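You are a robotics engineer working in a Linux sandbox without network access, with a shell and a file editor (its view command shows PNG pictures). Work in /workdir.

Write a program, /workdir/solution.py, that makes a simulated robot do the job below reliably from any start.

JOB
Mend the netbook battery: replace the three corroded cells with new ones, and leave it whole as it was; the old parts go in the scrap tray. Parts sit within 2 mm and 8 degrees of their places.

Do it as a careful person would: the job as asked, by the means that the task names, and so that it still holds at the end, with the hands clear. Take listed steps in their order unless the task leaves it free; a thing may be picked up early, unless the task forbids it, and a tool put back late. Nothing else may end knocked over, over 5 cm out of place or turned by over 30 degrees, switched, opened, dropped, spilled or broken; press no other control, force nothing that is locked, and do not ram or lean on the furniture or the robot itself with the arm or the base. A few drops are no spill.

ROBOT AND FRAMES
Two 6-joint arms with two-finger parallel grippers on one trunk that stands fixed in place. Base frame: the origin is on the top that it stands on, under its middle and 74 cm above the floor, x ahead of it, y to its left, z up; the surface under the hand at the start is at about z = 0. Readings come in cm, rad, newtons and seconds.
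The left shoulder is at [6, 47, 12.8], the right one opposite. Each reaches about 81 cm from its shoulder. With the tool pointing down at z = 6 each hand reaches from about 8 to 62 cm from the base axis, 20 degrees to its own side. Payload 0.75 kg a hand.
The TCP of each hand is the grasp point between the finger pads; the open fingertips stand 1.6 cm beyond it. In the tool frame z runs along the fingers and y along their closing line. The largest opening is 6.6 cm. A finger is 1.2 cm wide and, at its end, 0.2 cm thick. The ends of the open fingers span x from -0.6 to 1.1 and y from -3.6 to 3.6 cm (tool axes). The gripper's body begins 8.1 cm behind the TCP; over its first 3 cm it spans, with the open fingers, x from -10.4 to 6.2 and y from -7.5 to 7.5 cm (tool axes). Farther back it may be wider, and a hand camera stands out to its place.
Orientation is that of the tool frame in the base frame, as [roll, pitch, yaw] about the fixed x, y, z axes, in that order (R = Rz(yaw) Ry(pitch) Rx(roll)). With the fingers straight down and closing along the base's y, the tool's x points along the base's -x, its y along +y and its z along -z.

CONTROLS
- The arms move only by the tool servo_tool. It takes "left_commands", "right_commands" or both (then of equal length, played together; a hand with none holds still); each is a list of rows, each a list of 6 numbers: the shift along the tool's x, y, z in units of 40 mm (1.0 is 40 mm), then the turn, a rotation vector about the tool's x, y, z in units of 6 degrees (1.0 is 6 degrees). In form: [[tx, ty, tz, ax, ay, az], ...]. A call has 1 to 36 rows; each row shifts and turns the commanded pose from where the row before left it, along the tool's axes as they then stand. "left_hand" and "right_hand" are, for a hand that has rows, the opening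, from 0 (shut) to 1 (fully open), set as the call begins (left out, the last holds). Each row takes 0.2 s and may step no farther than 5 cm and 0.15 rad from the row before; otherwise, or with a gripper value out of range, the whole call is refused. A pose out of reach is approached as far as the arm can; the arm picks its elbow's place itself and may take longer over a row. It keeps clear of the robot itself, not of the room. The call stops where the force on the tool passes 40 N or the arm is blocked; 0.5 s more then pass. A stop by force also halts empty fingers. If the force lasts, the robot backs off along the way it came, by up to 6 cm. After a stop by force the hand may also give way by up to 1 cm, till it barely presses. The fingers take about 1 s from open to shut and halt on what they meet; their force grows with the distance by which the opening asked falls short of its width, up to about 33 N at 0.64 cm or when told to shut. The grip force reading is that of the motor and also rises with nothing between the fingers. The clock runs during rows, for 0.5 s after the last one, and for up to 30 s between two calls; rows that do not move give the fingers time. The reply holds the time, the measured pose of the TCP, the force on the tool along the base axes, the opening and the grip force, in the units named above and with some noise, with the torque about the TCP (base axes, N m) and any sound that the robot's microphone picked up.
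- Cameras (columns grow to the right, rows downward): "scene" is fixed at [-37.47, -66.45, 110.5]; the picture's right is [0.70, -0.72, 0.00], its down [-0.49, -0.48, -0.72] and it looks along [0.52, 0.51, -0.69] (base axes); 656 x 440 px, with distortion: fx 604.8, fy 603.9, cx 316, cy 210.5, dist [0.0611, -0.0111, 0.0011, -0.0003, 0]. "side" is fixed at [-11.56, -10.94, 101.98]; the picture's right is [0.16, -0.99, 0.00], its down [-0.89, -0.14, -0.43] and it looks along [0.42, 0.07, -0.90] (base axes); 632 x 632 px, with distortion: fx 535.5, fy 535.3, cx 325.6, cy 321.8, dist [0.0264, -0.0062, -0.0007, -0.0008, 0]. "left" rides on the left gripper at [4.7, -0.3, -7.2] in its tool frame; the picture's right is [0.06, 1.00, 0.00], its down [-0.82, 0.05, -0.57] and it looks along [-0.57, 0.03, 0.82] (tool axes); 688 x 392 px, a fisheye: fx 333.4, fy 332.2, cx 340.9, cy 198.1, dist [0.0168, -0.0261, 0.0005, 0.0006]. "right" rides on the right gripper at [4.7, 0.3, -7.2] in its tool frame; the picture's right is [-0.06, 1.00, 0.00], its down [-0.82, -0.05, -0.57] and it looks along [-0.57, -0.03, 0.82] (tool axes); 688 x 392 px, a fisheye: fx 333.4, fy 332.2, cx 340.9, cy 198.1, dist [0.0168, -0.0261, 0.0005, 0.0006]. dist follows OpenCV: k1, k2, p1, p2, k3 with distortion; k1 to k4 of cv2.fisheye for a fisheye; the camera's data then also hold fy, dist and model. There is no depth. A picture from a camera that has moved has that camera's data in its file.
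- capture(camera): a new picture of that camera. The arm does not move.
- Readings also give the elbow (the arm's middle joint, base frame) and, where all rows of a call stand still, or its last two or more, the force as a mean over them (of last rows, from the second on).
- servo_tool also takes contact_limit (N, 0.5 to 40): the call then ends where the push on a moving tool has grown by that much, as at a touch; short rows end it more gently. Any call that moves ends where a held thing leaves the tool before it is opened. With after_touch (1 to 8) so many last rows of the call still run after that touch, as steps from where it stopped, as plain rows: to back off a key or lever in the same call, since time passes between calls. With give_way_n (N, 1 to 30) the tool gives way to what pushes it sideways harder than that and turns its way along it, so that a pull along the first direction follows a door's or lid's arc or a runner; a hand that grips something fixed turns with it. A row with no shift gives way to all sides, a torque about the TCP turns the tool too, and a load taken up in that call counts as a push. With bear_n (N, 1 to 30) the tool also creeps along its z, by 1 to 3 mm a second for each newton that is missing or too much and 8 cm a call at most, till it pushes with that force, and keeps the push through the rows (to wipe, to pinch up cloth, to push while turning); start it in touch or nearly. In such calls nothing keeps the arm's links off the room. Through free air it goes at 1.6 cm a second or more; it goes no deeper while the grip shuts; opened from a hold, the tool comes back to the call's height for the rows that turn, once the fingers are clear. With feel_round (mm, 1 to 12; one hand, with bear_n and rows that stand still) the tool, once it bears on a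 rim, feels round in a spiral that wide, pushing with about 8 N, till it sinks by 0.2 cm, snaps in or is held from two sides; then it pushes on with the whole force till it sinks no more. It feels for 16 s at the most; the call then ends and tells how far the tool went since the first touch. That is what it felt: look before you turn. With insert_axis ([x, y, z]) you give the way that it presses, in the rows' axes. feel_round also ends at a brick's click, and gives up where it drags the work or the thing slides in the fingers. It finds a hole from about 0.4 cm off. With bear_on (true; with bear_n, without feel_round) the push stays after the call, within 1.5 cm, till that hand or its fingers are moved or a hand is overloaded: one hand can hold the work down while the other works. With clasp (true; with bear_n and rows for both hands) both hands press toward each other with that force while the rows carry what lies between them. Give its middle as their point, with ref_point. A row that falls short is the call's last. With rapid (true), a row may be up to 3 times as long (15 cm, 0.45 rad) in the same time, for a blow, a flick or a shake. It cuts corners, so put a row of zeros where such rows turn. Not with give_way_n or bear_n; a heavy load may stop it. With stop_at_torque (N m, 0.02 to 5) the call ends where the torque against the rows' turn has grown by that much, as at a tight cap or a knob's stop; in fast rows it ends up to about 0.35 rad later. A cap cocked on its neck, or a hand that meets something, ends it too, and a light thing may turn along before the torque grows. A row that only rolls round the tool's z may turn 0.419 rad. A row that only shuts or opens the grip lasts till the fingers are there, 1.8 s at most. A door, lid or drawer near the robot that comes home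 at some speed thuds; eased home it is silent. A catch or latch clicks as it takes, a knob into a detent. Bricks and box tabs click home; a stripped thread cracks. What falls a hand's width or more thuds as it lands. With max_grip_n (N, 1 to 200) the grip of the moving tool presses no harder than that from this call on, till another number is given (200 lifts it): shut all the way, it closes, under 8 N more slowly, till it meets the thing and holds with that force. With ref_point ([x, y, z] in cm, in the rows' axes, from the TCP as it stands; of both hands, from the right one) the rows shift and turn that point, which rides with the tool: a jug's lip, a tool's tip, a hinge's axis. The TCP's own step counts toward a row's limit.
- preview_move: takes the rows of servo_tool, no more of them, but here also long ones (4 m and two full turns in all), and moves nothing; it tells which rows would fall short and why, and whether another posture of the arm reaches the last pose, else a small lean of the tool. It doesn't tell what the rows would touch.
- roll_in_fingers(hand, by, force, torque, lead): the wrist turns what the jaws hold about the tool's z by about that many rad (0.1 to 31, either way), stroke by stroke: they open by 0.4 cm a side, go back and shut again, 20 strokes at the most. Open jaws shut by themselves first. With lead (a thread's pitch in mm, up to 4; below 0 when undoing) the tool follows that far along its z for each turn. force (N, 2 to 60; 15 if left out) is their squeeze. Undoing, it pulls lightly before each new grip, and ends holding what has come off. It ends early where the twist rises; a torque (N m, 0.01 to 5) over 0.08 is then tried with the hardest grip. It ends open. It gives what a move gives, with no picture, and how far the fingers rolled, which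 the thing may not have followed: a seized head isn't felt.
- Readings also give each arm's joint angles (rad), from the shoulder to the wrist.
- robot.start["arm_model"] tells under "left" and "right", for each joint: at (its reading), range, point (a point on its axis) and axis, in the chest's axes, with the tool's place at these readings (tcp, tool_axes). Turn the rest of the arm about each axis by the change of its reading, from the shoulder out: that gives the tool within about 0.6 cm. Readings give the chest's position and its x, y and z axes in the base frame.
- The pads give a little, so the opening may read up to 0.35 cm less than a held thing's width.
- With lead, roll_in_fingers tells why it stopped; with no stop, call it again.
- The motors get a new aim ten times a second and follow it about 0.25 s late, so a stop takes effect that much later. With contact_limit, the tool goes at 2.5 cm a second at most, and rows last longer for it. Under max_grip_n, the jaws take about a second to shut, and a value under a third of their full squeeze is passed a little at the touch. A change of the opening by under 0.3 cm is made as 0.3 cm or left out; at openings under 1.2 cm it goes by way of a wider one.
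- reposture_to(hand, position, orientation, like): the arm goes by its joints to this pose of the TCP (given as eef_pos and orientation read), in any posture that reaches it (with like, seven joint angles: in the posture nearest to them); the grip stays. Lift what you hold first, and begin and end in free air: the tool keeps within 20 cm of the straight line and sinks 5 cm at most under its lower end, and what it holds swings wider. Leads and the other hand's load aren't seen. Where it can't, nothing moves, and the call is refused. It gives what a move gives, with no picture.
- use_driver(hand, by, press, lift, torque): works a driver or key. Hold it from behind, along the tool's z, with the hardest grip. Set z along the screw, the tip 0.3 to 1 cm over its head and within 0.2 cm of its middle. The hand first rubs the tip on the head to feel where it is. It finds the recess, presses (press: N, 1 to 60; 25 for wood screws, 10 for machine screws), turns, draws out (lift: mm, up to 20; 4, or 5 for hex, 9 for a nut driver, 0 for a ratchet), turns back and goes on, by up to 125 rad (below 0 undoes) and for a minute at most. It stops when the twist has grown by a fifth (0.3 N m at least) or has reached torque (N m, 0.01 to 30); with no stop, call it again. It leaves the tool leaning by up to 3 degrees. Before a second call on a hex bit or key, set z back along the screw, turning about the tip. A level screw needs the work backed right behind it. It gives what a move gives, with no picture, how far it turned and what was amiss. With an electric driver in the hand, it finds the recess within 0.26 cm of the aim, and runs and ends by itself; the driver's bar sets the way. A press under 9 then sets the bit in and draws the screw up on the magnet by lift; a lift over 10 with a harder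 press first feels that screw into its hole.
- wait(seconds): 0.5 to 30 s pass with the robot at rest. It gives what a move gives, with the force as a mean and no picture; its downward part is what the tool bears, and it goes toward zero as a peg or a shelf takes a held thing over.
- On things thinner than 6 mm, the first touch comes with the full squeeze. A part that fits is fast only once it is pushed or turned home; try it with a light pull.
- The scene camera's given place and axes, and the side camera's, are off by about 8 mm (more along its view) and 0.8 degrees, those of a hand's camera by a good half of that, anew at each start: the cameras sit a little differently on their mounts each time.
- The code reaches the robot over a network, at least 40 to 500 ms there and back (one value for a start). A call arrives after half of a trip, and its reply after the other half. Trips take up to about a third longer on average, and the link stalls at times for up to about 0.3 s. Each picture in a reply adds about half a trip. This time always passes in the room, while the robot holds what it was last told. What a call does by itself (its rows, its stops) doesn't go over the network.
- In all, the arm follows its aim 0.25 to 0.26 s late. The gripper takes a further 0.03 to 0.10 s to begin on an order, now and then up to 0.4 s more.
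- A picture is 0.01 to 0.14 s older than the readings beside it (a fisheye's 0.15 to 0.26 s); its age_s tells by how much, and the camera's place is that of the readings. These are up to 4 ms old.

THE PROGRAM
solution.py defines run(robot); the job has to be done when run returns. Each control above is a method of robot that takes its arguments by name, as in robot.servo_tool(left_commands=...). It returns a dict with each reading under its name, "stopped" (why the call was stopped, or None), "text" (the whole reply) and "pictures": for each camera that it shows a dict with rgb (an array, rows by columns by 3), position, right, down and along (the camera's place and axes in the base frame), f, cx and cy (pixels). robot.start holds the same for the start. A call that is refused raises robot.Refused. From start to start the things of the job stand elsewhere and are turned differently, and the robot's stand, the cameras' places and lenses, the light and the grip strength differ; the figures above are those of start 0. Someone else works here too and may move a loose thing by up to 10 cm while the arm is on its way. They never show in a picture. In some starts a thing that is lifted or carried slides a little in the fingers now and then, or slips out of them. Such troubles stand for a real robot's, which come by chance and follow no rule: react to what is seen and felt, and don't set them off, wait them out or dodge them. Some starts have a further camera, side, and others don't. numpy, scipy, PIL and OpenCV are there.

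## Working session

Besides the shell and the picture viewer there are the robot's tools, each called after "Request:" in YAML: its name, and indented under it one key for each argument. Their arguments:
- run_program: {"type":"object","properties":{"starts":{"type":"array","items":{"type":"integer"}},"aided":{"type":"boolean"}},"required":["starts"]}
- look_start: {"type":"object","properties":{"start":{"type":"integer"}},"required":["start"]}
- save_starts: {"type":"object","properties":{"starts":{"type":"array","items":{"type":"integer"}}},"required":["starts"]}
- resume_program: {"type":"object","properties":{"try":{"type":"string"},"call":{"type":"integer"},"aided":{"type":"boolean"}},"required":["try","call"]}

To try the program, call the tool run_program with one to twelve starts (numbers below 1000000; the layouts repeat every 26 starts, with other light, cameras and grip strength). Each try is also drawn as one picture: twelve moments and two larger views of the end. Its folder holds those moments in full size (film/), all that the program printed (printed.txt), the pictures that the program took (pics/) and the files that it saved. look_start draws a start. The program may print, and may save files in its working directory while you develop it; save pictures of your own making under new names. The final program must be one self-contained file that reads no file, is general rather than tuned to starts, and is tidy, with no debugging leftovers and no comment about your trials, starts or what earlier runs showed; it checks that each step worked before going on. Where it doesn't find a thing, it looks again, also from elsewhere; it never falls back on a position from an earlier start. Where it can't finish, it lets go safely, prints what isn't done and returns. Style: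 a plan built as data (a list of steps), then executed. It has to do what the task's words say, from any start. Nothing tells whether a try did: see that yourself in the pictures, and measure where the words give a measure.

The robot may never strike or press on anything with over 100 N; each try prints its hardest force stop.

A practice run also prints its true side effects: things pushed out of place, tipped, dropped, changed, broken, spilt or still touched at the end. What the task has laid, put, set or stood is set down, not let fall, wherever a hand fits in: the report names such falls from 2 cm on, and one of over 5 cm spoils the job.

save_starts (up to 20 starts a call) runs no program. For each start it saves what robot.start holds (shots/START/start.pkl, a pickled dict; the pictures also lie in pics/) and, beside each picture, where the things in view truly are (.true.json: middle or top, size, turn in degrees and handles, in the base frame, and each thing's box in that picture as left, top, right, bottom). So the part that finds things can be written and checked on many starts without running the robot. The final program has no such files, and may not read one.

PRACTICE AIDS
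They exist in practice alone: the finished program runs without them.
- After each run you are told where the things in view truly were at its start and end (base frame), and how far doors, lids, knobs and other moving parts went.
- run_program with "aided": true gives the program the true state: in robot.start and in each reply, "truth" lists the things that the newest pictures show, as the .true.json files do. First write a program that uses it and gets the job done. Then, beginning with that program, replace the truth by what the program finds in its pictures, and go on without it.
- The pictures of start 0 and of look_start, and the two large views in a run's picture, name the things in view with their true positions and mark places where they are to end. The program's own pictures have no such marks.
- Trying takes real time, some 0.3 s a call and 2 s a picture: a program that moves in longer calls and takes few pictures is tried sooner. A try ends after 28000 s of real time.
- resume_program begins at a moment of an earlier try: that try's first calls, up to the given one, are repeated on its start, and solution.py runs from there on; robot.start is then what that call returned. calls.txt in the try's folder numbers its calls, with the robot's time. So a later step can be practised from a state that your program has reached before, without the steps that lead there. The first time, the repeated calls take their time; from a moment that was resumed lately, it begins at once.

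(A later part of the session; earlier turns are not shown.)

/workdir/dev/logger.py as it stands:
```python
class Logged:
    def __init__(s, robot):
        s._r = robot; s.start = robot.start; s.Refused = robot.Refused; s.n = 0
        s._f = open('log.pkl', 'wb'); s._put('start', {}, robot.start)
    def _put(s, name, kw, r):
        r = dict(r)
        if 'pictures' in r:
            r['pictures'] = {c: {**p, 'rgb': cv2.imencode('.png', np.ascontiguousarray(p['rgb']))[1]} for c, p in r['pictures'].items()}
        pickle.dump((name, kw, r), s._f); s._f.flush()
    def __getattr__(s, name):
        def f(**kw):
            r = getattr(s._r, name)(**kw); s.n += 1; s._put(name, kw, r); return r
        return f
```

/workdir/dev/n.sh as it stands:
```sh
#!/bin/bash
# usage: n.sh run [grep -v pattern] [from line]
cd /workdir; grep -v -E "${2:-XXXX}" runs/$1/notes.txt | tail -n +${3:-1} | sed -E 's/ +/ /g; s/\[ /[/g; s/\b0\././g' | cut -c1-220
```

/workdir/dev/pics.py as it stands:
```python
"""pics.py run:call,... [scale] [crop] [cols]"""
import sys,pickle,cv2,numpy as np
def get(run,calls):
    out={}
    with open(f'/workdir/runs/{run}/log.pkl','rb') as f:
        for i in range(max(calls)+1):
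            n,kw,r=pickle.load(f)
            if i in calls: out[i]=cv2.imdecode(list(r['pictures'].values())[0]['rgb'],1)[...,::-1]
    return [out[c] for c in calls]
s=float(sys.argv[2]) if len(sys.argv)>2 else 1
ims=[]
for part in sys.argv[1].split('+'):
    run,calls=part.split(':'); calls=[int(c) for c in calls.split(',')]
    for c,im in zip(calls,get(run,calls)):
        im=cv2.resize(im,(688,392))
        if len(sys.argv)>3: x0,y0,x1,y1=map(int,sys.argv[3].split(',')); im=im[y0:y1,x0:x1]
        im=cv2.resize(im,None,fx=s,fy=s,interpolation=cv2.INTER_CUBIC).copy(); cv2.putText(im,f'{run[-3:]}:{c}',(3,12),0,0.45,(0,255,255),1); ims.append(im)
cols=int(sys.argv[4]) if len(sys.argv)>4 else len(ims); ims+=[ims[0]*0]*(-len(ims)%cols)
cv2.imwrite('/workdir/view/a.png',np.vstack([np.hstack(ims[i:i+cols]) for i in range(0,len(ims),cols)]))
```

```bash
cd /workdir; cat src/00_head.py src/10_geometry.py src/25_hand.py src/30_models.py src/50_table.py
```

```text
"""Mends the netbook battery: three corroded cells go to the scrap tray and three new ones take their place.

The left hand does the work and finds everything with its own camera; the right hand holds the case down while
the lid is pulled off. PLAN, at the end, lists the steps. Lengths are in cm."""

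import copy

import cv2
import numpy as np
from scipy.optimize import least_squares
from scipy.spatial.transform import Rotation

# ---------------------------------------------------------------- geometry

X, Y, Z = np.eye(3)
inv = np.linalg.inv
norm = np.linalg.norm


def turn(axis, degrees):
    return Rotation.from_rotvec(np.radians(degrees) * np.asarray(axis, float)).as_matrix()


def pose(R=np.eye(3), p=(0, 0, 0)):
    T = np.eye(4)
    T[:3, :3], T[:3, 3] = R, p
    return T


def shift(x=0.0, y=0.0, z=0.0):
    return pose(p=(x, y, z))


def flat(x, y, yaw, z=0.0):
    return pose(turn(Z, yaw), (x, y, z))


def from_twist(v):
    return pose(Rotation.from_rotvec(v[3:]).as_matrix(), v[:3])


def to_twist(T):
    return np.r_[T[:3, 3], Rotation.from_matrix(T[:3, :3]).as_rotvec()]


def apply(T, points):
    return np.asarray(points, float) @ T[:3, :3].T + T[:3, 3]


def unit(v):
    return v / (norm(v, axis=-1, keepdims=True) + 1e-12)


def yaw_of(T):
    return np.degrees(np.arctan2(T[1, 0], T[0, 0]))


def wrap(degrees, period=360.0):
    return (degrees + period / 2) % period - period / 2


def levelled(T):
    return flat(T[0, 3], T[1, 3], yaw_of(T), T[2, 3])


def slope_of(T):
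    return np.degrees(np.arcsin(np.clip(T[2, 0], -1, 1)))


def unrolled(T):
    return levelled(T) @ pose(turn(Y, -slope_of(T)))


def raised(T, cm):
    return shift(z=cm) @ T


def apart(A, B):
    return norm(A[:2, 3] - B[:2, 3])


def spread(cm, degrees):
    """Standard deviations of a pose, as a twist."""
    return np.r_[np.broadcast_to(cm, 3), np.radians(np.broadcast_to(degrees, 3))]


# ---------------------------------------------------------------- the hand as its camera sees it

TIP = np.array([0.44, 0.0, 1.45])  # middle of the fingertips, in the tool frame
WRIST = np.array([0.0, 0.0, -20.0])
FINGER_SHAPE = np.array([(-0.1, 0, 1.425), (0.98, -0.14, 1.425), (1.78, 0.97, -2), (2.1, 1.5, -3.5),
                         (2.4, 1.4, -3.9), (2.5, 4.4, -4.3), (2.5, 6, -6), (-1.5, 6, -7), (-1.5, 0, -7),
                         (-1.12, 0, -4.5), (-0.69, 0, -2)])
SHUT_FINGERS = [box((-0.3, 1.2), 0.5, (0.4, 1.5)), box((-0.9, 1.9), 1.3, (-3, 0.4))]


def open_fingers(_eye):
    edges = Edges()
    for side in (-1, 1):
        tip, top, back, root, knee = (FINGER_SHAPE[[0, 1, 2, 9, 10]] + 3.3 * Y) * (1, side, 1)
        edges += (line(tip, tip + 1.08 * X, -Z, "finger", 0.06) + line(tip, knee, X, "finger", 0.15)
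                  + line(knee, root, X, "finger", 0.2) + line(top, back, -X, "finger", 0.15))
    return edges


def fit_mount(view, stated):
    """The camera's true pose in the tool frame, from a picture of the open fingers."""
    found = search_pose(view, inv(stated), open_fingers, {0: (1.4, 0.08), 1: (1.2, 0.08), 2: (1.6, 0.12)})
    fit = fit_pose(view, inv(stated), open_fingers, spread(0.4, 0.4), found)
    return inv(fit.T), fit.share


def finger_mask(view, mount, opening):
    mask = np.zeros(view.raw.shape[:2], np.uint8)
    rim = np.concatenate([np.linspace(a, b, 6)[:-1] for a, b in zip(FINGER_SHAPE, np.roll(FINGER_SHAPE, -1, 0))])
    for side in (-1, 1):
        uv = view.project(apply(inv(mount), (rim + opening / 2 * Y) * (1, side, 1)))
        cv2.fillPoly(mask, [np.rint(uv).astype(np.int32)], 1)
    return cv2.dilate(mask, np.ones((5, 5))) > 0
# ---------------------------------------------------------------- the parts
# Each part's x runs along it, towards the plus end. A cell's origin is its middle, the others' their underside.

CELL_RADIUS, CAP_RADIUS, CELL_END, CELL_BAND = 0.9, 0.72, 3.25, 2.5
SEAT_X, SEAT_Z, MARK_X, FLOOR_Z = (6.9, 0.0, -6.9), 1.18, 2.28, 0.26
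TRAY_FLOOR, CELL_AREA = 0.4, 10.5  # the area is that of a cell's wrapper, seen from above
BOARD_SEAT, LID_SEAT = shift(z=2.1), shift(z=0.9)

CELL_BOXES = [box(3.25, CELL_RADIUS, CELL_RADIUS)]
PLATE, BLOCK = box(7.92, 0.9, (0, 0.15)), box(1.5, 0.705, (0.15, 0.93))
LID_BOXES = [box(11.1, 1.79, (0, 2.45))]
EARS = [box((11 * end, 13.58 * end), 1.275, (0, 0.85)) for end in (-1, 1)]
END_WALLS = [box((10.35 * end, 10.79 * end), 1.52, (0, 1.76)) for end in (-1, 1)]
CASE_BOXES = [box(11.1, 1.795, (0, 0.85))] + EARS + END_WALLS
PACK_BOXES = [box(11.1, 1.79, (0, 3.35))] + EARS
DIVIDERS = [box((x - 0.25, x + 0.25), 0.85, (0, 2.85)) for x in (-3.45, 3.45)]
TRAY_BOXES = [box(5.5, 6.5, (0, 2.4))]
SIDE_WALLS = [box(11.1, (1.0 * side, 1.8 * side), (0, 1.0)) for side in (-1, 1)]


def label(z):
    return rectangle(-6.03, 6.03, -1.317, 1.317, z, "white")


def plus_mark(x, arm=0.495, half=0.147):
    edges, centre = Edges(), np.array([x, 0, FLOOR_Z])
    for u, v in ((X, Y), (-X, Y), (Y, X), (-Y, X)):
        edges += line(centre + arm * u - half * v, centre + arm * u + half * v, -u, "red", 0.1, 0.07)
        for side in (-v, v):
            edges += line(centre + half * (u + side), centre + arm * u + half * side, -side, "red", 0.1, 0.07)
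    return edges


def pole_marks(x, side):
    plus, minus = x + MARK_X * side, x - MARK_X * side
    return plus_mark(plus) + rectangle(minus - 0.507, minus + 0.507, -0.146, 0.146, FLOOR_Z, "white", 0.15, 0.1)


def pack_model(eye):
    return outline(PACK_BOXES, eye, "dark") + label(3.45)


def lid_model(eye):
    return outline(LID_BOXES, eye, "dark") + label(2.55)


def case_model(contents, poles=()):
    """The open case with these boxes in it; poles says for each seat to which side of it its plus mark lies."""
    contents = contents + DIVIDERS
    marks = sum((pole_marks(x, side) for x, side in zip(SEAT_X, poles)), Edges())
    return lambda eye: (outline(CASE_BOXES, eye, "dark", contents)
                        + unhidden(marks, eye, contents + END_WALLS + SIDE_WALLS))


def tray_model(eye):
    """The straight parts of the rim, where no outer wall shows below them."""
    edges = rectangle(-5.5, 5.5, -6.5, 6.5, 2.4, "red", 0.25, 0.25)
    straight = (np.abs(edges.P[:, :2]) < (4.3, 5.3)).any(1)
    return edges[straight & (((edges.P - eye) * edges.inward).sum(1) < 0.15 * (eye[2] - 2.4))]


def board_model(eye):
    rings = sum((arc(np.array([x, 0, 0.15]), X, Y, 0.46, "gold", 20) for x in (-3.45, 3.45)), Edges())
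    return (unhidden(outline([PLATE], eye, "green") + rings, eye, [BLOCK])
            + outline([BLOCK], eye, "white", step=0.2, end_step=0.12))


def cell_model(wrapper):
    """A cell whose wrapper shows edges of this kind."""

    def model(eye):
        up = unit(eye * (0, 1, 1))
        across = np.cross(up, X)
        limb = np.degrees(np.arccos(min(CELL_RADIUS / norm(eye[1:]), 0.9)))
        near_half, far_half = (20 - limb, limb - 20), (limb + 20, 340 - limb)
        edges = arc(CELL_BAND * X, up, across, CELL_RADIUS, "red", 12, X, near_half)
        edges += arc((0.06 - CELL_END) * X, up, across, CAP_RADIUS if eye[0] < -CELL_END - 1 else CELL_RADIUS - 0.02,
                     wrapper, 12, X, near_half)
        edges += arc((CELL_END - 0.02) * X, up, across, CELL_RADIUS - 0.02, "red", 12, -X,
                     far_half if eye[0] > CELL_END else near_half)
        for angle in np.radians((-limb, limb)):
            out = np.cos(angle) * up + np.sin(angle) * across
            ends = [x * X + CELL_RADIUS * out for x in (-CELL_END, CELL_BAND, CELL_END)]
            edges += line(ends[0], ends[1], -out, wrapper, 0.2) + line(ends[1], ends[2], -out, "red", 0.15)
        return edges

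    return model

# ---------------------------------------------------------------- finding things on the table

GRID = 0.25  # cm per cell of a map
TABLE = np.array([[-4.0, -28.0], [72.0, 72.0]])  # the part of the table that is mapped
LYING = spread((1.0, 1.0, 0.08), (0.4, 0.3, 6))  # how well the pose of a thing on the table is known
COLOURS = ("wood", "dark", "white", "green", "red", "brown", "pale")
BESIDE_SHOULDER = 52.0  # from this y on, pale wood is taken for a wall rather than for glare


def colour_classes(rgb):
    """One layer for each of COLOURS; a pixel may belong to none, and pale is a kind of wood."""
    r, g, b = np.moveaxis(cv2.GaussianBlur(rgb, (0, 0), 0.8) + 1, -1, 0)
    green = (g > 1.16 * r) & (g > 1.1 * b) & (g - r > 10)
    red = (g < 0.5 * r) & (b > 0.55 * g) & (r > 60)
    grey = (b > 0.74 * r) & ~green
    wood = (g > 0.765 * r) & (g < 0.95 * r) & (b > 0.4 * r) & ~grey & (r > 60)
    brown = (g < 0.765 * r) & ~red & ~grey & (r > 40)
    dark = (grey & (g < 100)) | ((r < 45) & ~green)
    return np.stack([wood, dark, grey & (g >= 100), green, red, brown, wood & (b > 0.67 * r)], -1).astype(np.float32)


def grid_points(area, z):
    x, y = np.meshgrid(*(np.arange(lo, hi, GRID) for lo, hi in area.T), indexing="ij")
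    return np.stack([x, y, np.full_like(x, z)], -1)


def top_view(view, area, z):
    """The picture's colour classes laid on a level plane, and how steeply each place is seen."""
    P = apply(inv(view.T), grid_points(area, z))
    uv = view.project(P)
    seen = view.sees(uv) & (P[..., 2] > 0)
    layers = colour_classes(view.rgb)
    maps = np.dstack([cv2.remap(layers[..., i:i + 4], *np.float32(np.moveaxis(uv, -1, 0)), cv2.INTER_LINEAR)
                      for i in (0, 4)])
    return maps * seen[..., None], seen * (view.T[2, 3] - z) / norm(P, axis=-1)


def disc(cm):
    size = int(cm / GRID) // 2 * 2 + 1
    return cv2.getStructuringElement(cv2.MORPH_ELLIPSE, (size, size))


def broad(mask, cm):
    """The parts of a map that are at least this wide."""
    return cv2.morphologyEx(mask.astype(np.uint8), cv2.MORPH_OPEN, disc(cm)) > 0


def patch(x, y, mirror=False):
    """Sample points over a rectangle, with its mirror images in both axes if asked."""
    lo, hi = box(x, y, 0)[:, :2]
    axes = [np.linspace(a, b, min(int((b - a) / 0.45) + 2, 8)) for a, b in zip(lo, hi)]
    points = np.stack(np.meshgrid(*axes), -1).reshape(-1, 2)
    return np.concatenate([points * flip for flip in ((1, 1), (1, -1), (-1, 1), (-1, -1))])[::3] if mirror else points


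class Kind:
    """How one kind of thing looks and is held.

    pattern lists (colours, weight, points) as seen from above on the level pattern_z; its first entry covers the
    middle. rest_z is the origin's height on the table. The fingertips hold it at the height pinch, where it is
    width wide."""

    def __init__(self, name, model, boxes, pattern, pattern_z, period=180, rest_z=0.0, width=0.0, pinch=0.0,
                 least_in_view=0.5):
        self.name, self.model, self.boxes, self.pattern, self.pattern_z = name, model, boxes, pattern, pattern_z
        self.period, self.rest_z, self.width, self.pinch = period, rest_z, width, pinch
        self.least_in_view = least_in_view
        self.half, self.top = np.max(boxes, (0, 1))[:2], np.max(boxes, (0, 1))[2]
        self.spine = np.linspace(-1, 1, 15)[:, None] * (self.half[0] - self.half[1] / 2) * X


def cell_kind(name, wrapper, colours, weight, pinch):
    around = np.r_[patch((0, 3), (1.7, 2.1), True), patch((4.2, 4.6), (0, 0.5), True)]
    pattern = [(colours, weight, patch((-2.9, 2.1), 0.5)), (["red"], 0.75 - weight, patch((2.7, 3.1), 0.45)),
               (["wood", "dark"], 0.25, around)]
    return Kind(name, cell_model(wrapper), CELL_BOXES, pattern, 1.0, 360, CELL_RADIUS, 1.8, pinch, 0.85)


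LABELLED = [(["white"], 0.35, patch(5.4, 1.0)), (["dark"], 0.4, patch((6.7, 10.6), (0.2, 1.3), True)),
            (["wood"], 0.25, patch((0, 10), (4.6, 5.0), True))]
PACK = Kind("battery", pack_model, PACK_BOXES, LABELLED, 3.4, least_in_view=0.4)
LID = Kind("lid", lid_model, LID_BOXES, LABELLED, 2.5, width=3.6, pinch=0.7)
CASE = Kind("case", case_model([]), CASE_BOXES,
            [(["dark", "green", "brown", "red"], 0.25, patch(6, 0.7)),
             (["dark"], 0.25, patch((0, 11), (1.3, 1.6), True)), (["dark"], 0.25, patch((11.4, 13.2), (0, 0.9), True)),
             (["wood"], 0.25, np.r_[patch((0, 12), (3.2, 3.6), True), patch((14.6, 15), (0, 1), True)])], 0.9)
BOARD = Kind("board", board_model, [PLATE, BLOCK],
             [(["white"], 0.3, patch(0.9, 0.3)), (["green"], 0.45, patch((2.3, 7.5), (0.1, 0.6), True)),
              (["wood"], 0.25, patch((0, 7), (1.7, 2.1), True))], 0.5, width=1.41, pinch=0.48)
NEW_CELL = cell_kind("new cell", "green", ["green"], 0.5, -0.38)
OLD_CELL = cell_kind("corroded cell", "spotted", ["brown", "white"], 0.3, -0.46)
TRAY = Kind("scrap tray", tray_model, TRAY_BOXES,
            [(["red", "brown", "white", "dark"], 0.1, patch(3, 4)),
             (["red"], 0.55, np.r_[patch((4.7, 5.1), (0, 5.2), True), patch((0, 4.2), (5.7, 6.1), True)]),
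             (["wood"], 0.35, np.r_[patch((6.3, 6.7), (0, 5.2), True), patch((0, 4.2), (7.3, 7.7), True)])], 2.0)


def pattern_matches(view, kind, area, most=5):
    """Poses on the table where the picture's colours suit this kind of thing, the best first."""
    layers, steep = top_view(view, area, kind.pattern_z)
    seen = steep > 0.3
    maps = [layers[..., [COLOURS.index(c) for c in colours]].sum(-1) * seen for colours, _, _ in kind.pattern]
    backdrop = broad(layers[..., 1:3].sum(-1) > 0.5, 9)
    key = cv2.dilate(np.uint8((maps[0] > 0.5) & ~backdrop), disc(0.8)) > 0
    centres = np.argwhere(key[::2, ::2]) * 2
    yaws = np.arange(0, kind.period, 5.0)
    score = np.zeros((len(yaws), len(centres)))
    pad = int(16 / GRID)
    for (_, weight, points), match in zip(kind.pattern, maps):
        votes = np.pad(2 * match - seen, pad).astype(np.float32)
        stride = (votes.shape[1], 1)
        for row, yaw in zip(score, yaws):
            offsets = np.rint(points @ turn(Z, yaw)[:2, :2].T / GRID).astype(int) @ stride
            row += weight * votes.ravel()[((centres + pad) @ stride)[:, None] + offsets].mean(1)
    found = []
    while len(centres) and len(found) < most and score.max() > 0.35:
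        i, j = np.unravel_index(score.argmax(), score.shape)
        found.append(flat(*(area[0] + centres[j] * GRID), yaws[i], kind.rest_z))
        local = (centres - centres[j]) * GRID @ turn(Z, yaws[i])[:2, :2]
        score[:, (np.abs(local) < kind.boxes[0][1, :2] + 0.4).all(1)] = 0
    return found


def fit_near(view, model, place, sd, search=(0.8, 0.8, 0, 6)):
    """Fits a model round a place in the base frame; search gives the range in x, y, z and yaw."""
    prior = inv(view.T) @ place
    fine = max(0.05, 0.006 * norm(prior[:3, 3]))
    ranges = {0: (search[0], 2 * fine), 1: (search[1], fine), 2: (search[2], 0.7), 5: (np.radians(search[3]), 0.015)}
    fit = fit_pose(view, prior, model, sd, search_pose(view, prior, model, ranges))
    fit.place = view.T @ fit.T
    return fit


def sound(fit, within=0.15, count=30):
    return fit.share > 0.6 and fit.count > count and fit.sd[:2].max() < within


def sightings(view, kind, model=None, rough=False):
    """Fits of all things of a kind in this picture; rough allows for an uncalibrated arm or a thing that lies high."""
    sd, search = (spread(1.5, 4), (1.6, 1.0, 2.8, 5)) if rough else (LYING, (0.9, 0.8, 0, 7))
    model = model or kind.model
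    fits = [fit_near(view, model, T, sd, search) for T in pattern_matches(view, kind, TABLE)]
    fits = [fit_near(view, model, fit.place, sd, search) if rough and 0.3 < fit.share < 0.8 else fit for fit in fits]
    return [fit for fit in fits if sound(fit, 0.3) and fit.in_view > kind.least_in_view]


def face(fit, place):
    """Turns the fit of a thing whose ends look alike so that it points the way of this place."""
    if fit.place[:3, 0] @ place[:3, 0] < 0:
        flip = np.diag([-1.0, -1.0, 1.0, -1.0, -1.0, 1.0])
        fit.T, fit.place, fit.cov = fit.T @ flat(0, 0, 180), fit.place @ flat(0, 0, 180), flip @ fit.cov @ flip
    return fit


def distance_map(mask):
    """How far each place is from the mask; negative inside it."""
    outside, inside = (cv2.distanceTransform(np.uint8(m), cv2.DIST_L2, 5) for m in (~mask, mask))
    return (outside - inside) * GRID


def map_values(values, points):
    ij = np.clip(np.rint((points[..., :2] - TABLE[0]) / GRID).astype(int), 0, np.array(values.shape) - 1)
    return values[ij[..., 0], ij[..., 1]]


def box_gap(place, half, points):
    """How far points lie beside a rectangle of these half sizes."""
    return norm(np.maximum(np.abs(apply(inv(place), points)[..., :2]) - half, 0), axis=-1)


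class Table:
    """Where the table is bare, and how far each place is from the walls, the leaflet and other tall things."""

    def __init__(self, views=()):
        self.points = grid_points(TABLE, 0.0)
        wood, low = np.zeros((2,) + self.points.shape[:2], bool)
        for view in views:
            layers, steep = top_view(view, TABLE, 0.0)
            wall = layers[..., 6] * (self.points[..., 1] > BESIDE_SHOULDER)
            wood |= broad((layers[..., 0] - wall > 0.6) & (steep > 0.45), 1.0)
            low |= broad((layers[..., 4:6].sum(-1) > 0.5) & (steep > 0.45), 2.5)
        labels = cv2.connectedComponents(np.uint8(wood))[1]
        self.bare = wood & (labels == np.bincount(labels.ravel(), wood.ravel()).argmax())
        self.from_tall = distance_map(broad(~self.bare & ~low, 7.5))

    def free_places(self, thing, others):
        """Places where a long thing could lie with room for the fingers, the nearest and roomiest first."""
        taken = ~self.bare
        for other in others:
            taken |= box_gap(other.place, other.kind.half, self.points) == 0
        room = distance_map(taken)
        centres = self.points[::4, ::4].reshape(-1, 3)
        found = []
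        for angle in (0, -20, 20, -45, 45, -70, 70, 90):
            yaw = yaw_of(thing.place) + angle
            spines = centres[:, None] + apply(flat(0, 0, yaw), thing.kind.spine)
            gap = map_values(room, spines).min(1) - thing.kind.half[1]
            cost = 0.2 * norm(centres - thing.place[:3, 3], axis=1) + 0.03 * abs(angle) - 6 * np.minimum(gap, 3.2)
            found += [(cost[i], *centres[i, :2], yaw) for i in np.flatnonzero(gap > 1.2)]
        return (flat(x, y, yaw, thing.kind.rest_z) for _, x, y, yaw in sorted(found)[:1500])
```

```bash
cd /workdir; cat src/40_arm.py; cat dev/fault.py; cat dev/rp.py
```

```text
# ---------------------------------------------------------------- arms

JOINTS = [0, 1, 3, 4, 5, 6]  # the third entry of a joint list is not a joint on these arms
DOWN = np.diag([-1.0, 1.0, -1.0])
FULL_OPENING = 6.6
UPPER_ARM, WALL_GAP = 30.0, 7.8  # its length, and how far its top may swing out beside the shoulder
WRIST_REACH = 59.8  # from the shoulder, with the elbow all but straight
STIFFNESS = np.array([65.0, 260.0, 230.0, 18.0, 55.0, 15.0])  # N m per rad


class Trouble(Exception):
    """A step did not work."""


def grasp(point, yaw=0.0, lean=0.0, spin=0.0):
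    """The tool pose that has the fingertips' middle at this point and the wrist leaning towards yaw.

    The camera stands out towards yaw + 180 degrees, unless spin turns the tool about its own axis."""
    R = turn(Z, yaw) @ turn(Y, lean) @ turn(Z, spin) @ DOWN
    return pose(R, np.asarray(point, float) - R @ TIP)


class Chain:
    """An arm's kinematics."""

    def __init__(self, model, chest):
        self.zero, self.range, points, axes = (np.array(model[k], float)[JOINTS]
                                               for k in ("at", "range", "point", "axis"))
        self.points, self.axes = points + chest, unit(axes)
        self.tool = pose(Rotation.from_matrix(np.transpose(model["tool_axes"])).as_matrix(), model["tcp"] + chest)
        self.shoulder = self.points[1]
        self.roll_sign = np.sign(self.axes[5] @ self.tool[:3, 2])

    def forward(self, q):
        """The tool's pose, the Jacobian, and a point on each joint's axis."""
        turns = Rotation.from_rotvec(self.axes * (q - self.zero)[:, None]).as_matrix()
        T, axes, points = np.eye(4), [], []
        for R, axis, point in zip(turns, self.axes, self.points):
            axes.append(T[:3, :3] @ axis)
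            points.append(apply(T, point))
            T = T @ pose(R, point - R @ point)
        T = T @ self.tool
        return T, np.vstack([np.cross(axes, T[:3, 3] - points).T, np.transpose(axes)]), np.array(points)

    def corrected(self, errors):
        """This chain with an offset in each joint and a twist at the tool."""
        chain = copy.copy(self)
        chain.zero, chain.tool = self.zero - errors[:6], self.tool @ from_twist(errors[6:12])
        return chain

    def solve(self, target, q=None):
        """Joint angles for a tool pose, near q or else with the elbow up; None if there are none."""
        fresh = q is None
        if fresh:
            out = target[:3, 3] - 20 * target[:3, 2] - self.shoulder
            q = np.array([self.axes[0, 2] * np.arctan2(out[1], out[0]), 0.2, 1.7, 0.0, 1.2, 0.0])
            q[5] = self.roll_sign * np.radians(yaw_of(inv(self.forward(q)[0]) @ target))
        for _ in range(30):
            T, J, _ = self.forward(q)
            error = np.r_[target[:3, 3] - T[:3, 3], Rotation.from_matrix(target[:3, :3] @ T[:3, :3].T).as_rotvec()]
            if np.abs(error).max() < 1e-4:
                return np.r_[q[:5], wrap(q[5], 2 * np.pi)] if fresh else q
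            step = np.linalg.lstsq(J, error, rcond=None)[0]
            q = q + step / max(1.0, np.abs(step).max() / 0.4)
        return None

    def room(self, q):
        """How far these angles stay from the joints' ends, a stretched elbow, a straight wrist and the side wall."""
        if q is None:
            return -np.inf
        swing = UPPER_ARM * np.sin(q[1]) * np.sin(self.axes[0, 2] * q[0]) * np.sign(self.shoulder[1])
        return min((q - self.range[:, 0]).min(), (self.range[:, 1] - q).min(), q[2] - 0.3, q[4] - 0.15,
                   (WALL_GAP - swing) / 8)

    def path(self, q, target, cm, degrees):
        """Joint angles along a straight line to the target, with the wrist rolling the way it can."""
        end = self.solve(target)
        if self.room(end) < 0.01:
            raise Trouble("a pose is out of reach")
        first, last = (self.forward(np.r_[a[:5], 0.0])[0] for a in (q, end))
        start = self.forward(q)[0]
        swing = Rotation.from_matrix(first[:3, :3].T @ last[:3, :3]).as_rotvec()
        roll = self.roll_sign * (end[5] - q[5])
        angle = np.degrees(norm(swing + roll * Z))
        count = int(max(norm(target[:3, 3] - start[:3, 3]) / cm, angle / degrees)) + 1
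        path = []
        for t in np.arange(1, count + 1) / count:
            R = first[:3, :3] @ Rotation.from_rotvec(t * swing).as_matrix()
            R = R @ turn(Z, np.degrees(self.roll_sign * q[5] + t * roll))
            q_next = self.solve(pose(R, (1 - t) * start[:3, 3] + t * target[:3, 3]), path[-1] if path else q)
            if q_next is None:
                raise Trouble("the way to a pose is out of reach")
            path.append(q_next)
        return path


class Arm:
    """One arm and its camera.

    motors is the chain as the readings give it, body the chain as it truly is. A running estimate of
    each joint's sag and friction lets a move land on its target."""

    def __init__(self, robot, readings, sounds, side):
        self.robot, self.readings, self.sounds, self.side = robot, readings, sounds, side
        self.motors = self.body = Chain(readings["arm_model"][side], np.array(readings["chest position"]))
        self.aim = self.read_pose
        self.lag = np.c_[np.zeros(6), [2, 12, 9, 3, 4, 3]] * 1e-3
        self.lag_cov = np.tile(np.diag([6e-3, 1.5e-3]) ** 2, (6, 1, 1))
        view = View(readings["pictures"][side])
        self.gain = view.balance()
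        self.stated_mount = self.mount = inv(self.read_pose) @ view.T
        self.mount_readings, self.stops, self.other = [], [], None

    def reading(self, name):
        return np.array(self.readings[f"{self.side}_{name}"], float)

    @property
    def read_pose(self):
        return pose(Rotation.from_euler("xyz", self.reading("orientation")).as_matrix(), self.reading("eef_pos"))

    def angles(self, read_pose):
        q = self.reading("joint angles")[JOINTS]
        solved = self.motors.solve(read_pose, q)
        return q if solved is None else solved

    @property
    def q(self):
        return self.angles(self.read_pose)

    @property
    def pose(self):
        return self.body.forward(self.q)[0]

    @property
    def opening(self):
        return float(self.reading("opening"))

    def listen(self, reply):
        self.sounds += [text for text in reply.get("text", "").splitlines() if text.startswith("heard")]
        return reply

    def reaches(self, *targets, margin=0.08):
        return all(self.body.room(self.body.solve(target)) > margin for target in targets)

    def play(self, aims, opening=None, **options):
        """Leads the commanded pose through these poses; tells whether all rows were played."""
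        if opening is not None:
            options[self.side + "_hand"] = float(np.clip(opening / FULL_OPENING, 0, 1))
        rows = []
        for aim in aims:
            twist = to_twist(inv(self.aim) @ aim)
            parts = int(max(norm(twist[:3]) / 4.8, norm(twist[3:]) / 0.145)) + 1
            for i in range(parts):
                back = Rotation.from_rotvec(-twist[3:] * i / parts)
                row = np.r_[back.apply(twist[:3]) / 4, np.degrees(twist[3:]) / 6] / parts
                rows.append(np.round(row, 7).tolist())
            self.aim = aim
        for i in range(0, len(rows), 36):
            try:
                reply = self.robot.servo_tool(**{self.side + "_commands": rows[i:i + 36]}, **options)
            except self.robot.Refused as refusal:
                self.aim = self.read_pose
                raise Trouble(f"a move was refused: {refusal}")
            self.readings.update(self.listen(reply))
            if reply["stopped"]:
                self.other.aim = self.other.read_pose  # a stop lets both hands go slack
                self.stops.append(self.pose)
            if reply["stopped"] or "out of reach" in reply["text"]:
                self.aim = self.read_pose
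                return False
        return True

    def move(self, *targets, cm=3.0, degrees=7.0, rest=2, free=True, **options):
        """Moves along straight lines through the targets; free says that nothing is touched on the way."""
        path, aims, sense = [self.q], [], np.zeros(6)
        for target in targets:
            path += self.body.path(path[-1], target, cm, degrees)
        for before, q in zip(path, path[1:]):
            sense = np.clip(sense + (q - before) / 0.002, -1, 1)
            aimed = q + self.lag[:, 0] + sense * self.lag[:, 1]
            aims.append(self.motors.forward(aimed)[0])
        whole = self.play(aims + aims[-1:] * rest, **options)
        if whole and free:
            self.learn(aimed - self.q, sense, min(norm(path[-1] - path[0]), 1.0))
        return whole

    def settle(self, target, within=0.15, **options):
        """Moves to a target near by, and once or twice more if it lands off it."""
        for _ in range(3):
            if not self.move(target, cm=1.0, **options):
                return False
            if norm(self.error(target)[:3]) < within:
                break
        return True

    def line_up(self, target, point):
        """Turns the wrist till the shoulder alone can lower a point on the tool on to its place at the target.

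        The joints stick and slip, so a small correction is made as a hop away and back."""
        hopped = np.zeros(3, bool)
        for _ in range(10):
            q, aimed = self.q, self.angles(self.aim)
            T, J, _ = self.body.forward(q)
            J[:3] += np.cross(J[3:].T, T[:3, :3] @ point).T
            step = np.linalg.solve(J[np.ix_([0, 1, 2, 5], [1, 3, 4, 5])], self.error(target, point)[[0, 1, 2, 5]])[1:]
            off = np.abs(step) > (0.002, 0.002, 0.005)
            if not off.any():
                break
            first = q[3:] + step + self.lag[3:, 0] - 0.5 * self.lag[3:, 1]
            aimed[3:] = np.where(off, np.where(hopped, aimed[3:] + 0.7 * step, first), aimed[3:])
            hopped |= off
            away = aimed + 0.02 * np.r_[0, 0, 0, off]
            if not self.play([self.motors.forward(a)[0] for a in (away, away, aimed, aimed)]):
                return False
        return True

    def sink(self, z):
        """Lowers the TCP to this height on the shoulder alone; the other joints stay stuck and keep it in line."""
        q, aimed = self.q, self.angles(self.aim)
        T, J, _ = self.body.forward(q)
        step = (z - T[2, 3]) / J[2, 1]
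        change = (q[1] + step + self.lag[1, 0] + np.sign(step) * self.lag[1, 1] - aimed[1]) * np.eye(6)[1]
        return self.play([self.motors.forward(aimed + t * change)[0] for t in (0.25, 0.5, 0.75, 1, 1)])

    def error(self, target, point=TIP):
        """The shift of a point on the tool, and the turn, that are missing to the target."""
        T = self.pose
        return np.r_[apply(target, point) - apply(T, point), to_twist(target @ inv(T))[3:]]

    def learn(self, lag, sense, travel):
        for j in range(6):
            cov = self.lag_cov[j] + np.diag([0.7e-3 + 8e-3 * travel, 0.5e-3 * travel]) ** 2
            h = np.array([1.0, sense[j]])
            noise = 2.5e-3 + (1 - abs(sense[j])) * self.lag[j, 1]
            gain = cov @ h / (h @ cov @ h + noise ** 2)
            self.lag[j] += gain * np.clip(lag[j] - h @ self.lag[j], -0.02, 0.02)
            self.lag[j, 1] = np.clip(self.lag[j, 1], 1e-3, 25e-3)
            self.lag_cov[j] = cov - np.outer(gain, h @ cov)

    def push(self, force, rows=2):
        """Shifts the commanded pose by what makes the soft joints push with that much more force."""
        q = self.q
        step = self.body.forward(q)[1][:3].T @ force / 100 / STIFFNESS
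        aimed = self.angles(self.aim)
        return self.play([self.motors.forward(aimed + step * (i + 1) / rows)[0] for i in range(rows)])

    def grip(self, opening, rows=1, **options):
        self.play([self.aim] * rows, opening, **options)
        return self.opening

    def look(self):
        view = View(self.listen(self.robot.capture(camera=self.side))["pictures"][self.side])
        # The arm may have crept on since its last reading; the camera's stated pose tells where to.
        self.mount_readings.append(to_twist(inv(self.read_pose @ self.stated_mount) @ view.T))
        usual = self.stated_mount @ from_twist(np.median(self.mount_readings, axis=0))
        view.q, view.opening = self.angles(view.T @ inv(usual)), self.opening
        self.place(view)
        self.gain = view.balance(self.gain)
        return view

    def place(self, view):
        """Gives a picture the camera's pose, and the fingers' outline, as they are now known."""
        view.tool = self.body.forward(view.q)[0]
        view.T = view.tool @ self.mount
        view.hidden = finger_mask(view, self.mount, view.opening)

    def fit_camera(self, views):
        """Finds how the camera sits on the hand from the clearest of these pictures of the open fingers."""
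        for view in views:
            view.hidden = np.zeros_like(view.hidden)
        mount, share = max((fit_mount(view, self.stated_mount) for view in views), key=lambda fit: fit[1])
        if share < 0.6:
            raise Trouble(f"the {self.side} camera does not show its fingers")
        self.mount = mount
        for view in views:
            self.place(view)

    def calibrate(self, sightings, place, known):
        """Finds the arm's errors from (view, fit) pairs of one thing that lies flat at about this place.

        Returns the thing's place and how badly the pairs agree, in standard deviations."""
        scale = np.r_[np.radians([1, 1, 1, 3, 3, 3]), spread(0.1, 0.3), np.array([1, 1, 2]) * (0.1 if known else 5)]
        weights = [np.linalg.cholesky(inv(fit.cov + np.diag(spread(0.03, 0.08) ** 2))).T for _, fit in sightings]

        def misfit(x):
            body, back = self.motors.corrected(x * scale), inv(place @ flat(*(x * scale)[12:]))
            return np.concatenate([x] + [w @ to_twist(back @ body.forward(view.q)[0] @ self.mount @ fit.T)
                                         for w, (view, fit) in zip(weights, sightings)])

        x = least_squares(misfit, np.zeros(15)).x
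        self.body = self.motors.corrected(x * scale)
        return place @ flat(*(x * scale)[12:]), np.sqrt(np.mean(misfit(x)[15:] ** 2))
_F = {'n': 0, 'k': None, 'rng': None}
_go = Worker.go
def _faulty_go(s, *a, **k):
    _go(s, *a, **k)
    if s.held and _F['k'] is not None:
        _F['n'] += 1
        if _F['n'] == _F['k']:
            _F['k'] = None
            note('DROP', s.held.kind.name, _p(s.arm.pose @ s.hold))
            s.arm.play([s.arm.aim] * 3, s.held.kind.width + 1.2); s.arm.play([s.arm.aim] * 3, 0)
            s.check_hold()
Worker.go = _faulty_go
_attempt2 = attempt
def attempt(job, title, action, *a):
    if _F['rng'] is None: _F['rng'] = np.random.default_rng(int(abs(job.arm.read_pose[0, 3]) * 100) + SEED)
    _F['n'], _F['k'] = 0, int(_F['rng'].choice([1, 1, 2, 2, 3, 9]))
    return _attempt2(job, title, action, *a)
"""Offline replay of a logged run with the current src: from rp import *; replay('015_start0'); show([...])"""
import sys, glob, os; sys.path.insert(0,'/workdir/dev')
from tools import load
from lib import draw as _d, grid, save
import lib
class End(Exception): pass
class Fake:
    class Refused(Exception): pass
    def __init__(s, L, upto, keep): s.keep=keep; s.L=L; s.n=0; s.start=L[0][2]; s.upto=upto
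    def __getattr__(s, name):
        def f(**kw):
            if s.n+1>=len(s.L) or s.n>=s.upto: raise End('log ends')
            n,k,r=s.L[s.n+1]
            if n!=name: raise End(f'diverged at {s.n+1}: {name} vs {n}')
            s.n+=1; return r
        return f
def replay(run, upto=10**9, own=True, keep=()):
    """own: use the solution.py stored with the run; otherwise current src"""
    G={}; L=load('/workdir/runs/'+run)
    src=open(f'/workdir/runs/{run}/solution.py').read() if own else ''.join(open(f).read() for f in sorted(glob.glob('/workdir/src/*.py'))+['/workdir/dev/logger.py','/workdir/dev/spy.py'])
    exec(compile(src,'sol','exec'),G)
    try: G['run'](Fake(L,upto,keep),False)
    except End as e: print(e)
    G['L']=L
    return G
def show(G, calls, name='view/a.png', s=1.0, cols=2, crop=None, last=9):
    ims=[]
    for c in calls:
        F=[f for f in G['FITS'] if f[0]==c][-last:]
        import cv2
        im=lib.draw(F[-1][1] if len(F)==1 else F[0][1],[],s,crop=None)
        for _,v,model,f in F:
            im2=lib.draw(v,[(f.T,model)],s); base=lib.draw(v,[],s); m=(im2!=base).any(-1); im[m]=im2[m]
        if crop: im=im[int(crop[1]*s):int(crop[3]*s),int(crop[0]*s):int(crop[2]*s)].copy()
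        cv2.putText(im,str(c)+' '+' '.join('%.2f'%f[3].share for f in F),(4,14),0,0.5,(255,255,0),1); ims.append(im)
    save(name,grid(ims,min(cols,len(ims))))
if __name__=='__main__':
    calls=[int(a) for a in sys.argv[2].split(',')]
    G=replay(sys.argv[1],max(calls),keep=calls); s=float(sys.argv[3]) if len(sys.argv)>3 else 1.0
    crop=[int(a) for a in sys.argv[4].split(',')] if len(sys.argv)>4 else None
    show(G,calls,s=s,crop=crop,cols=int(sys.argv[5]) if len(sys.argv)>5 else 2)
```

```bash
cd /workdir; python3 dev/pics.py 048_start204:152,156,164,167+048_start222:241,243,252,254 0.7 2>&1 | tail -3
```

```text
(no output)
```

View /workdir/view/a.png

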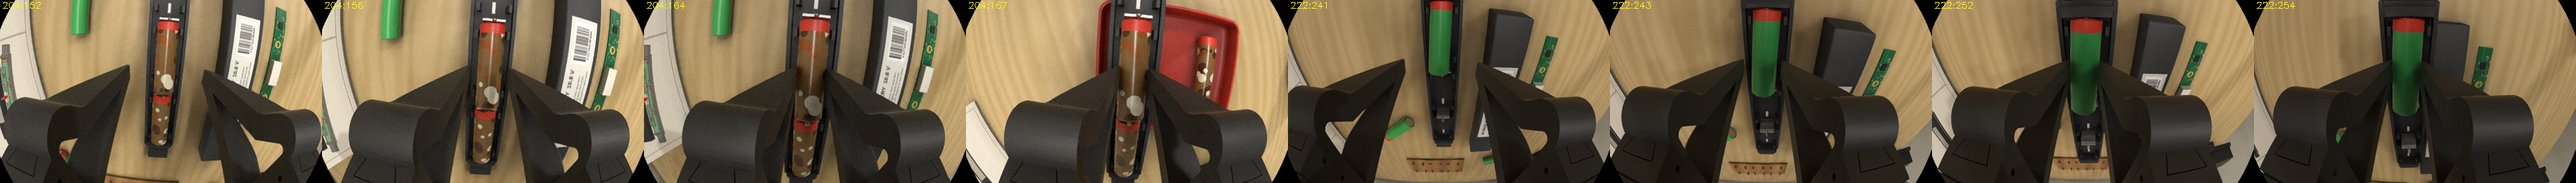

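```bash
cd /workdir; cat dev/tr.sh; cat dev/sum.sh; cat dev/pics.py; dev/sum.sh 048 200 | head -80
```

```text
#!/bin/bash
# usage: tr.sh run pattern before [exclude] [max]
cd /workdir; dev/n.sh $1 "${4:-XXXX}" | sed -E 's/ sd \[[^]]*\]//; s/ p-?0?\.0\)/)/' | grep -m ${5:-9} -B $3 -E "TROUBLE.*$2" | sed -E "s/ \['.*//"
#!/bin/bash
# usage: sum.sh 029  -> anomalies in each run
cd /workdir; for d in runs/$1_*; do r=${d#runs/}; echo "== $r unseen: $(grep unseen $d/notes.txt | awk '{printf "%s ",$3}')"; dev/n.sh $r | grep -E "DROP|TROUBLE|STOP|FAIL|recognise.*True|lower False" | sed -E "s/ sd \[[^]]*\]//; s/ p-?0?\.0\)/)/; s/ d \[.*//" | grep -v "scrap tray FAIL.*sh \(1\|.9\)" | cut -c1-${2:-150}; done
"""pics.py run:call,... [scale] [crop] [cols]"""
import sys,pickle,cv2,numpy as np
def get(run,calls):
    out={}
    with open(f'/workdir/runs/{run}/log.pkl','rb') as f:
        for i in range(max(calls)+1):
            n,kw,r=pickle.load(f)
            if i in calls: out[i]=cv2.imdecode(list(r['pictures'].values())[0]['rgb'],1)[...,::-1]
    return [out[c] for c in calls]
s=float(sys.argv[2]) if len(sys.argv)>2 else 1
ims=[]
for part in sys.argv[1].split('+'):
    run,calls=part.split(':'); calls=[int(c) for c in calls.split(',')]
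    for c,im in zip(calls,get(run,calls)):
        im=cv2.resize(im,(688,392))
        if len(sys.argv)>3: x0,y0,x1,y1=map(int,sys.argv[3].split(',')); im=im[y0:y1,x0:x1]
        im=cv2.resize(im,None,fx=s,fy=s,interpolation=cv2.INTER_CUBIC).copy(); cv2.putText(im,f'{run[-3:]}:{c}',(3,12),0,0.45,(0,255,255),1); ims.append(im)
cols=int(sys.argv[4]) if len(sys.argv)>4 else len(ims); ims+=[ims[0]*0]*(-len(ims)%cols)
cv2.imwrite('/workdir/view/a.png',np.vstack([np.hstack(ims[i:i+cols]) for i in range(0,len(ims),cols)]))
== 048_start204 unseen: -1.03 -0.04 
[56] DROP lid (29.90 17.82 4.00 y-89.5 p0.1)
[58] TROUBLE the lid slipped out of the fingers ['take_lid_off:1547', '_faulty_go:1892', 'check_hold:1078']
[65] recognise lid True (30.53 17.72 1.52 y-87.5 p3.3)
[100] DROP board (17.18 17.00 .78 y-88.6 p0.3)
[102] TROUBLE the board slipped out of the fingers ['lift_board_out:1559', 'park:1361', '_faulty_go:1892', 'check_hold:1078']
[106] recognise board True (17.10 17.02 .03 y-89.9)
[122] DROP corroded cell (20.82 -6.33 5.33 y-113.8 p-.2)
[124] TROUBLE the corroded cell slipped out of the fingers ['scrap:1612', 'travel:1136', '_faulty_go:1892', 'check_hold:1078']
[142] DROP corroded cell (30.09 16.99 5.99 y-87.4 p3.3)
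[144] TROUBLE the corroded cell slipped out of the fingers ['scrap:1610', 'rise:1149', '_faulty_go:1892', 'check_hold:1078']
[150] recognise corroded cell True (30.23 16.87 1.99 y-88.9 p-8.7)
[174] lower False (27.28 -8.95 1.18 y-113.5) [.63 .58 2.33 3.99]
[184] lower False (27.32 -9.07 1.15 y-113.7) [.44 .53 2.36 4.2 ]
[193] lower False (27.34 -9.16 1.16 y-113.8) [.47 .53 2.36 4.01]
[193] TROUBLE the corroded cell does not get down into the tray ['scrap:1622']
[224] lower False (26.87 -9.05 1.13 y-114.0) [.52 .74 3.08 4.62]
[234] lower False (26.90 -9.18 1.43 y-114.4) [.57 .5 2.68 1.14]
[243] lower False (26.96 -9.32 1.40 y-114.6) [.64 .67 2.64 1.16]
[243] TROUBLE the corroded cell does not get down into the tray ['scrap:1622']
[250] lower False (37.00 -7.00 .90 y-113.8) [.37 .36 1.4 .86]
[256] lower False (40.00 2.00 .90 y-68.9) [.17 .12 .31 1. ]
[262] lower False (38.00 24.00 .90 y-68.4) [.19 .01 .38 .4 ]
[268] lower False (52.00 36.00 .90 y-68.4) [.07 .21 .42 .44]
[268] TROUBLE there is no room for the corroded cell ['recover:1745', 'free_hands:1741', 'park:1366']
[271] DROP corroded cell (57.02 38.11 1.65 y-67.4 p-.6)
== 048_start207 unseen: 
[54] STOP left stopped in row 2 (right hand): the force on the tool passed its limit at 40 N (the readings are from after the stop); the commanded pose is now the measured one []
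[55] DROP lid (29.82 17.56 3.73 y-89.4 p0.9)
[57] TROUBLE the lid slipped out of the fingers ['take_lid_off:1547', '_faulty_go:1892', 'check_hold:1078']
[64] recognise lid True (29.98 17.13 2.77 y-89.1 p4.5)
[66] refit lid FAIL (29.98 17.13 2.77 y-89.1 p4.5) sh .33 iv .81 n 188
[72] recognise lid True (30.07 16.98 3.19 y-89.2 p2.6)
[74] refit lid FAIL (30.07 16.98 3.19 y-89.2 p2.6) sh .24 iv .88 n 92
[76] recognise lid True (30.02 17.07 2.84 y-88.9 p4.7)
[78] refit lid FAIL (30.02 17.07 2.84 y-88.9 p4.7) sh .34 iv .81 n 189
[80] recognise lid True (30.00 17.10 2.80 y-89.0 p4.5)
[82] refit lid FAIL (30.00 17.10 2.80 y-89.0 p4.5) sh .36 iv .81 n 190
[84] recognise lid True (29.98 17.13 2.74 y-89.0 p4.4)
[86] refit lid FAIL (29.98 17.13 2.74 y-89.0 p4.4) sh .34 iv .81 n 189
[88] recognise lid True (30.02 17.08 2.82 y-89.0 p4.7)
[88] TROUBLE the lid cannot be measured ['take_lid_off:1552', 'take:1314', 'watch:1253']
[90] refit lid FAIL (30.02 17.08 2.82 y-89.0 p4.7) sh .36 iv .81 n 190
[92] recognise lid True (30.03 17.08 2.87 y-89.0 p4.7)
[94] refit lid FAIL (30.03 17.08 2.87 y-89.0 p4.7) sh .33 iv .81 n 188
[100] recognise lid True (30.05 16.98 3.16 y-89.2 p2.4)
[102] refit lid FAIL (30.05 16.98 3.16 y-89.2 p2.4) sh .34 iv .81 n 189
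[104] recognise lid True (29.99 17.07 2.85 y-89.0 p4.5)
[106] refit lid FAIL (29.99 17.07 2.85 y-89.0 p4.5) sh .34 iv .81 n 189
[108] recognise lid True (30.00 17.10 2.79 y-89.0 p4.4)
[110] refit lid FAIL (30.00 17.10 2.79 y-89.0 p4.4) sh .34 iv .81 n 190
[112] recognise lid True (30.01 17.05 2.85 y-89.0 p4.8)
[112] TROUBLE the lid cannot be measured ['take_lid_off:1552', 'take:1314', 'watch:1253']
[114] refit lid FAIL (30.01 17.05 2.85 y-89.0 p4.8) sh .33 iv .81 n 188
[116] recognise lid True (30.00 17.12 2.73 y-89.0 p4.3)
[118] refit lid FAIL (30.00 17.12 2.73 y-89.0 p4.3) sh .36 iv .81 n 190
[120] recognise lid True (30.00 17.09 2.78 y-89.0 p4.5)
[122] refit lid FAIL (30.00 17.09 2.78 y-89.0 p4.5) sh .34 iv .81 n 189
[124] recognise lid True (30.00 17.08 2.81 y-89.0 p4.4)
[126] refit lid FAIL (30.00 17.08 2.81 y-89.0 p4.4) sh .36 iv .81 n 190
[128] recognise lid True (29.99 17.13 2.75 y-89.0 p4.3)
[130] refit lid FAIL (29.99 17.13 2.75 y-89.0 p4.3) sh .36 iv .81 n 190
[132] recognise lid True (30.03 17.05 2.87 y-88.9 p4.7)
[132] TROUBLE the lid cannot be measured ['take_lid_off:1552', 'take:1314', 'watch:1253']
== 048_start211 unseen: -0.12 -0.11 -0.05 -0.05 -0.07 -0.10 
[60] DROP lid (27.98 23.09 3.94 y-88.4 p0.1)
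[62] TROUBLE the lid slipped out of the fingers ['take_lid_off:1550', 'park:1359', 'travel:1136', '_faulty_go:1892', 'check_hold:1078']
[66] recognise lid True (27.71 23.14 -.00 y-93.3)
[78] DROP board (21.16 23.07 4.08 y-89.1 p0.5)
[80] TROUBLE the board slipped out of the fingers ['lift_board_out:1559', 'park:1359', 'travel:1136', '_faulty_go:1892', 'check_hold:1078']
[84] recognise board True (21.16 23.13 .01 y-89.0)
[121] DROP corroded cell (34.72 22.93 4.85 y-88.3 p0.2)
[123] TROUBLE the corroded cell slipped out of the fingers ['scrap:1609', 'take:1319', 'rise:1149', '_faulty_go:1892', 'check_hold:1078']
[129] recognise corroded cell True (34.75 23.14 2.24 y-85.7 p6.9)
[166] DROP corroded cell (34.64 29.92 4.90 y-88.1 p0.2)
[168] TROUBLE the corroded cell slipped out of the fingers ['scrap:1609', 'take:1319', 'rise:1149', '_faulty_go:1892', 'check_hold:1078']
[174] recognise corroded cell True (34.63 30.21 .90 y-89.0)
[213] DROP new cell (40.79 18.66 4.72 y72.6 p0.6)
[215] TROUBLE the new cell slipped out of the fingers ['fit_cell:1671', 'take:1319', 'rise:1149', '_faulty_go:1892', 'check_hold:1078']
[219] recognise new cell True (41.18 18.67 .83 y71.5)
```

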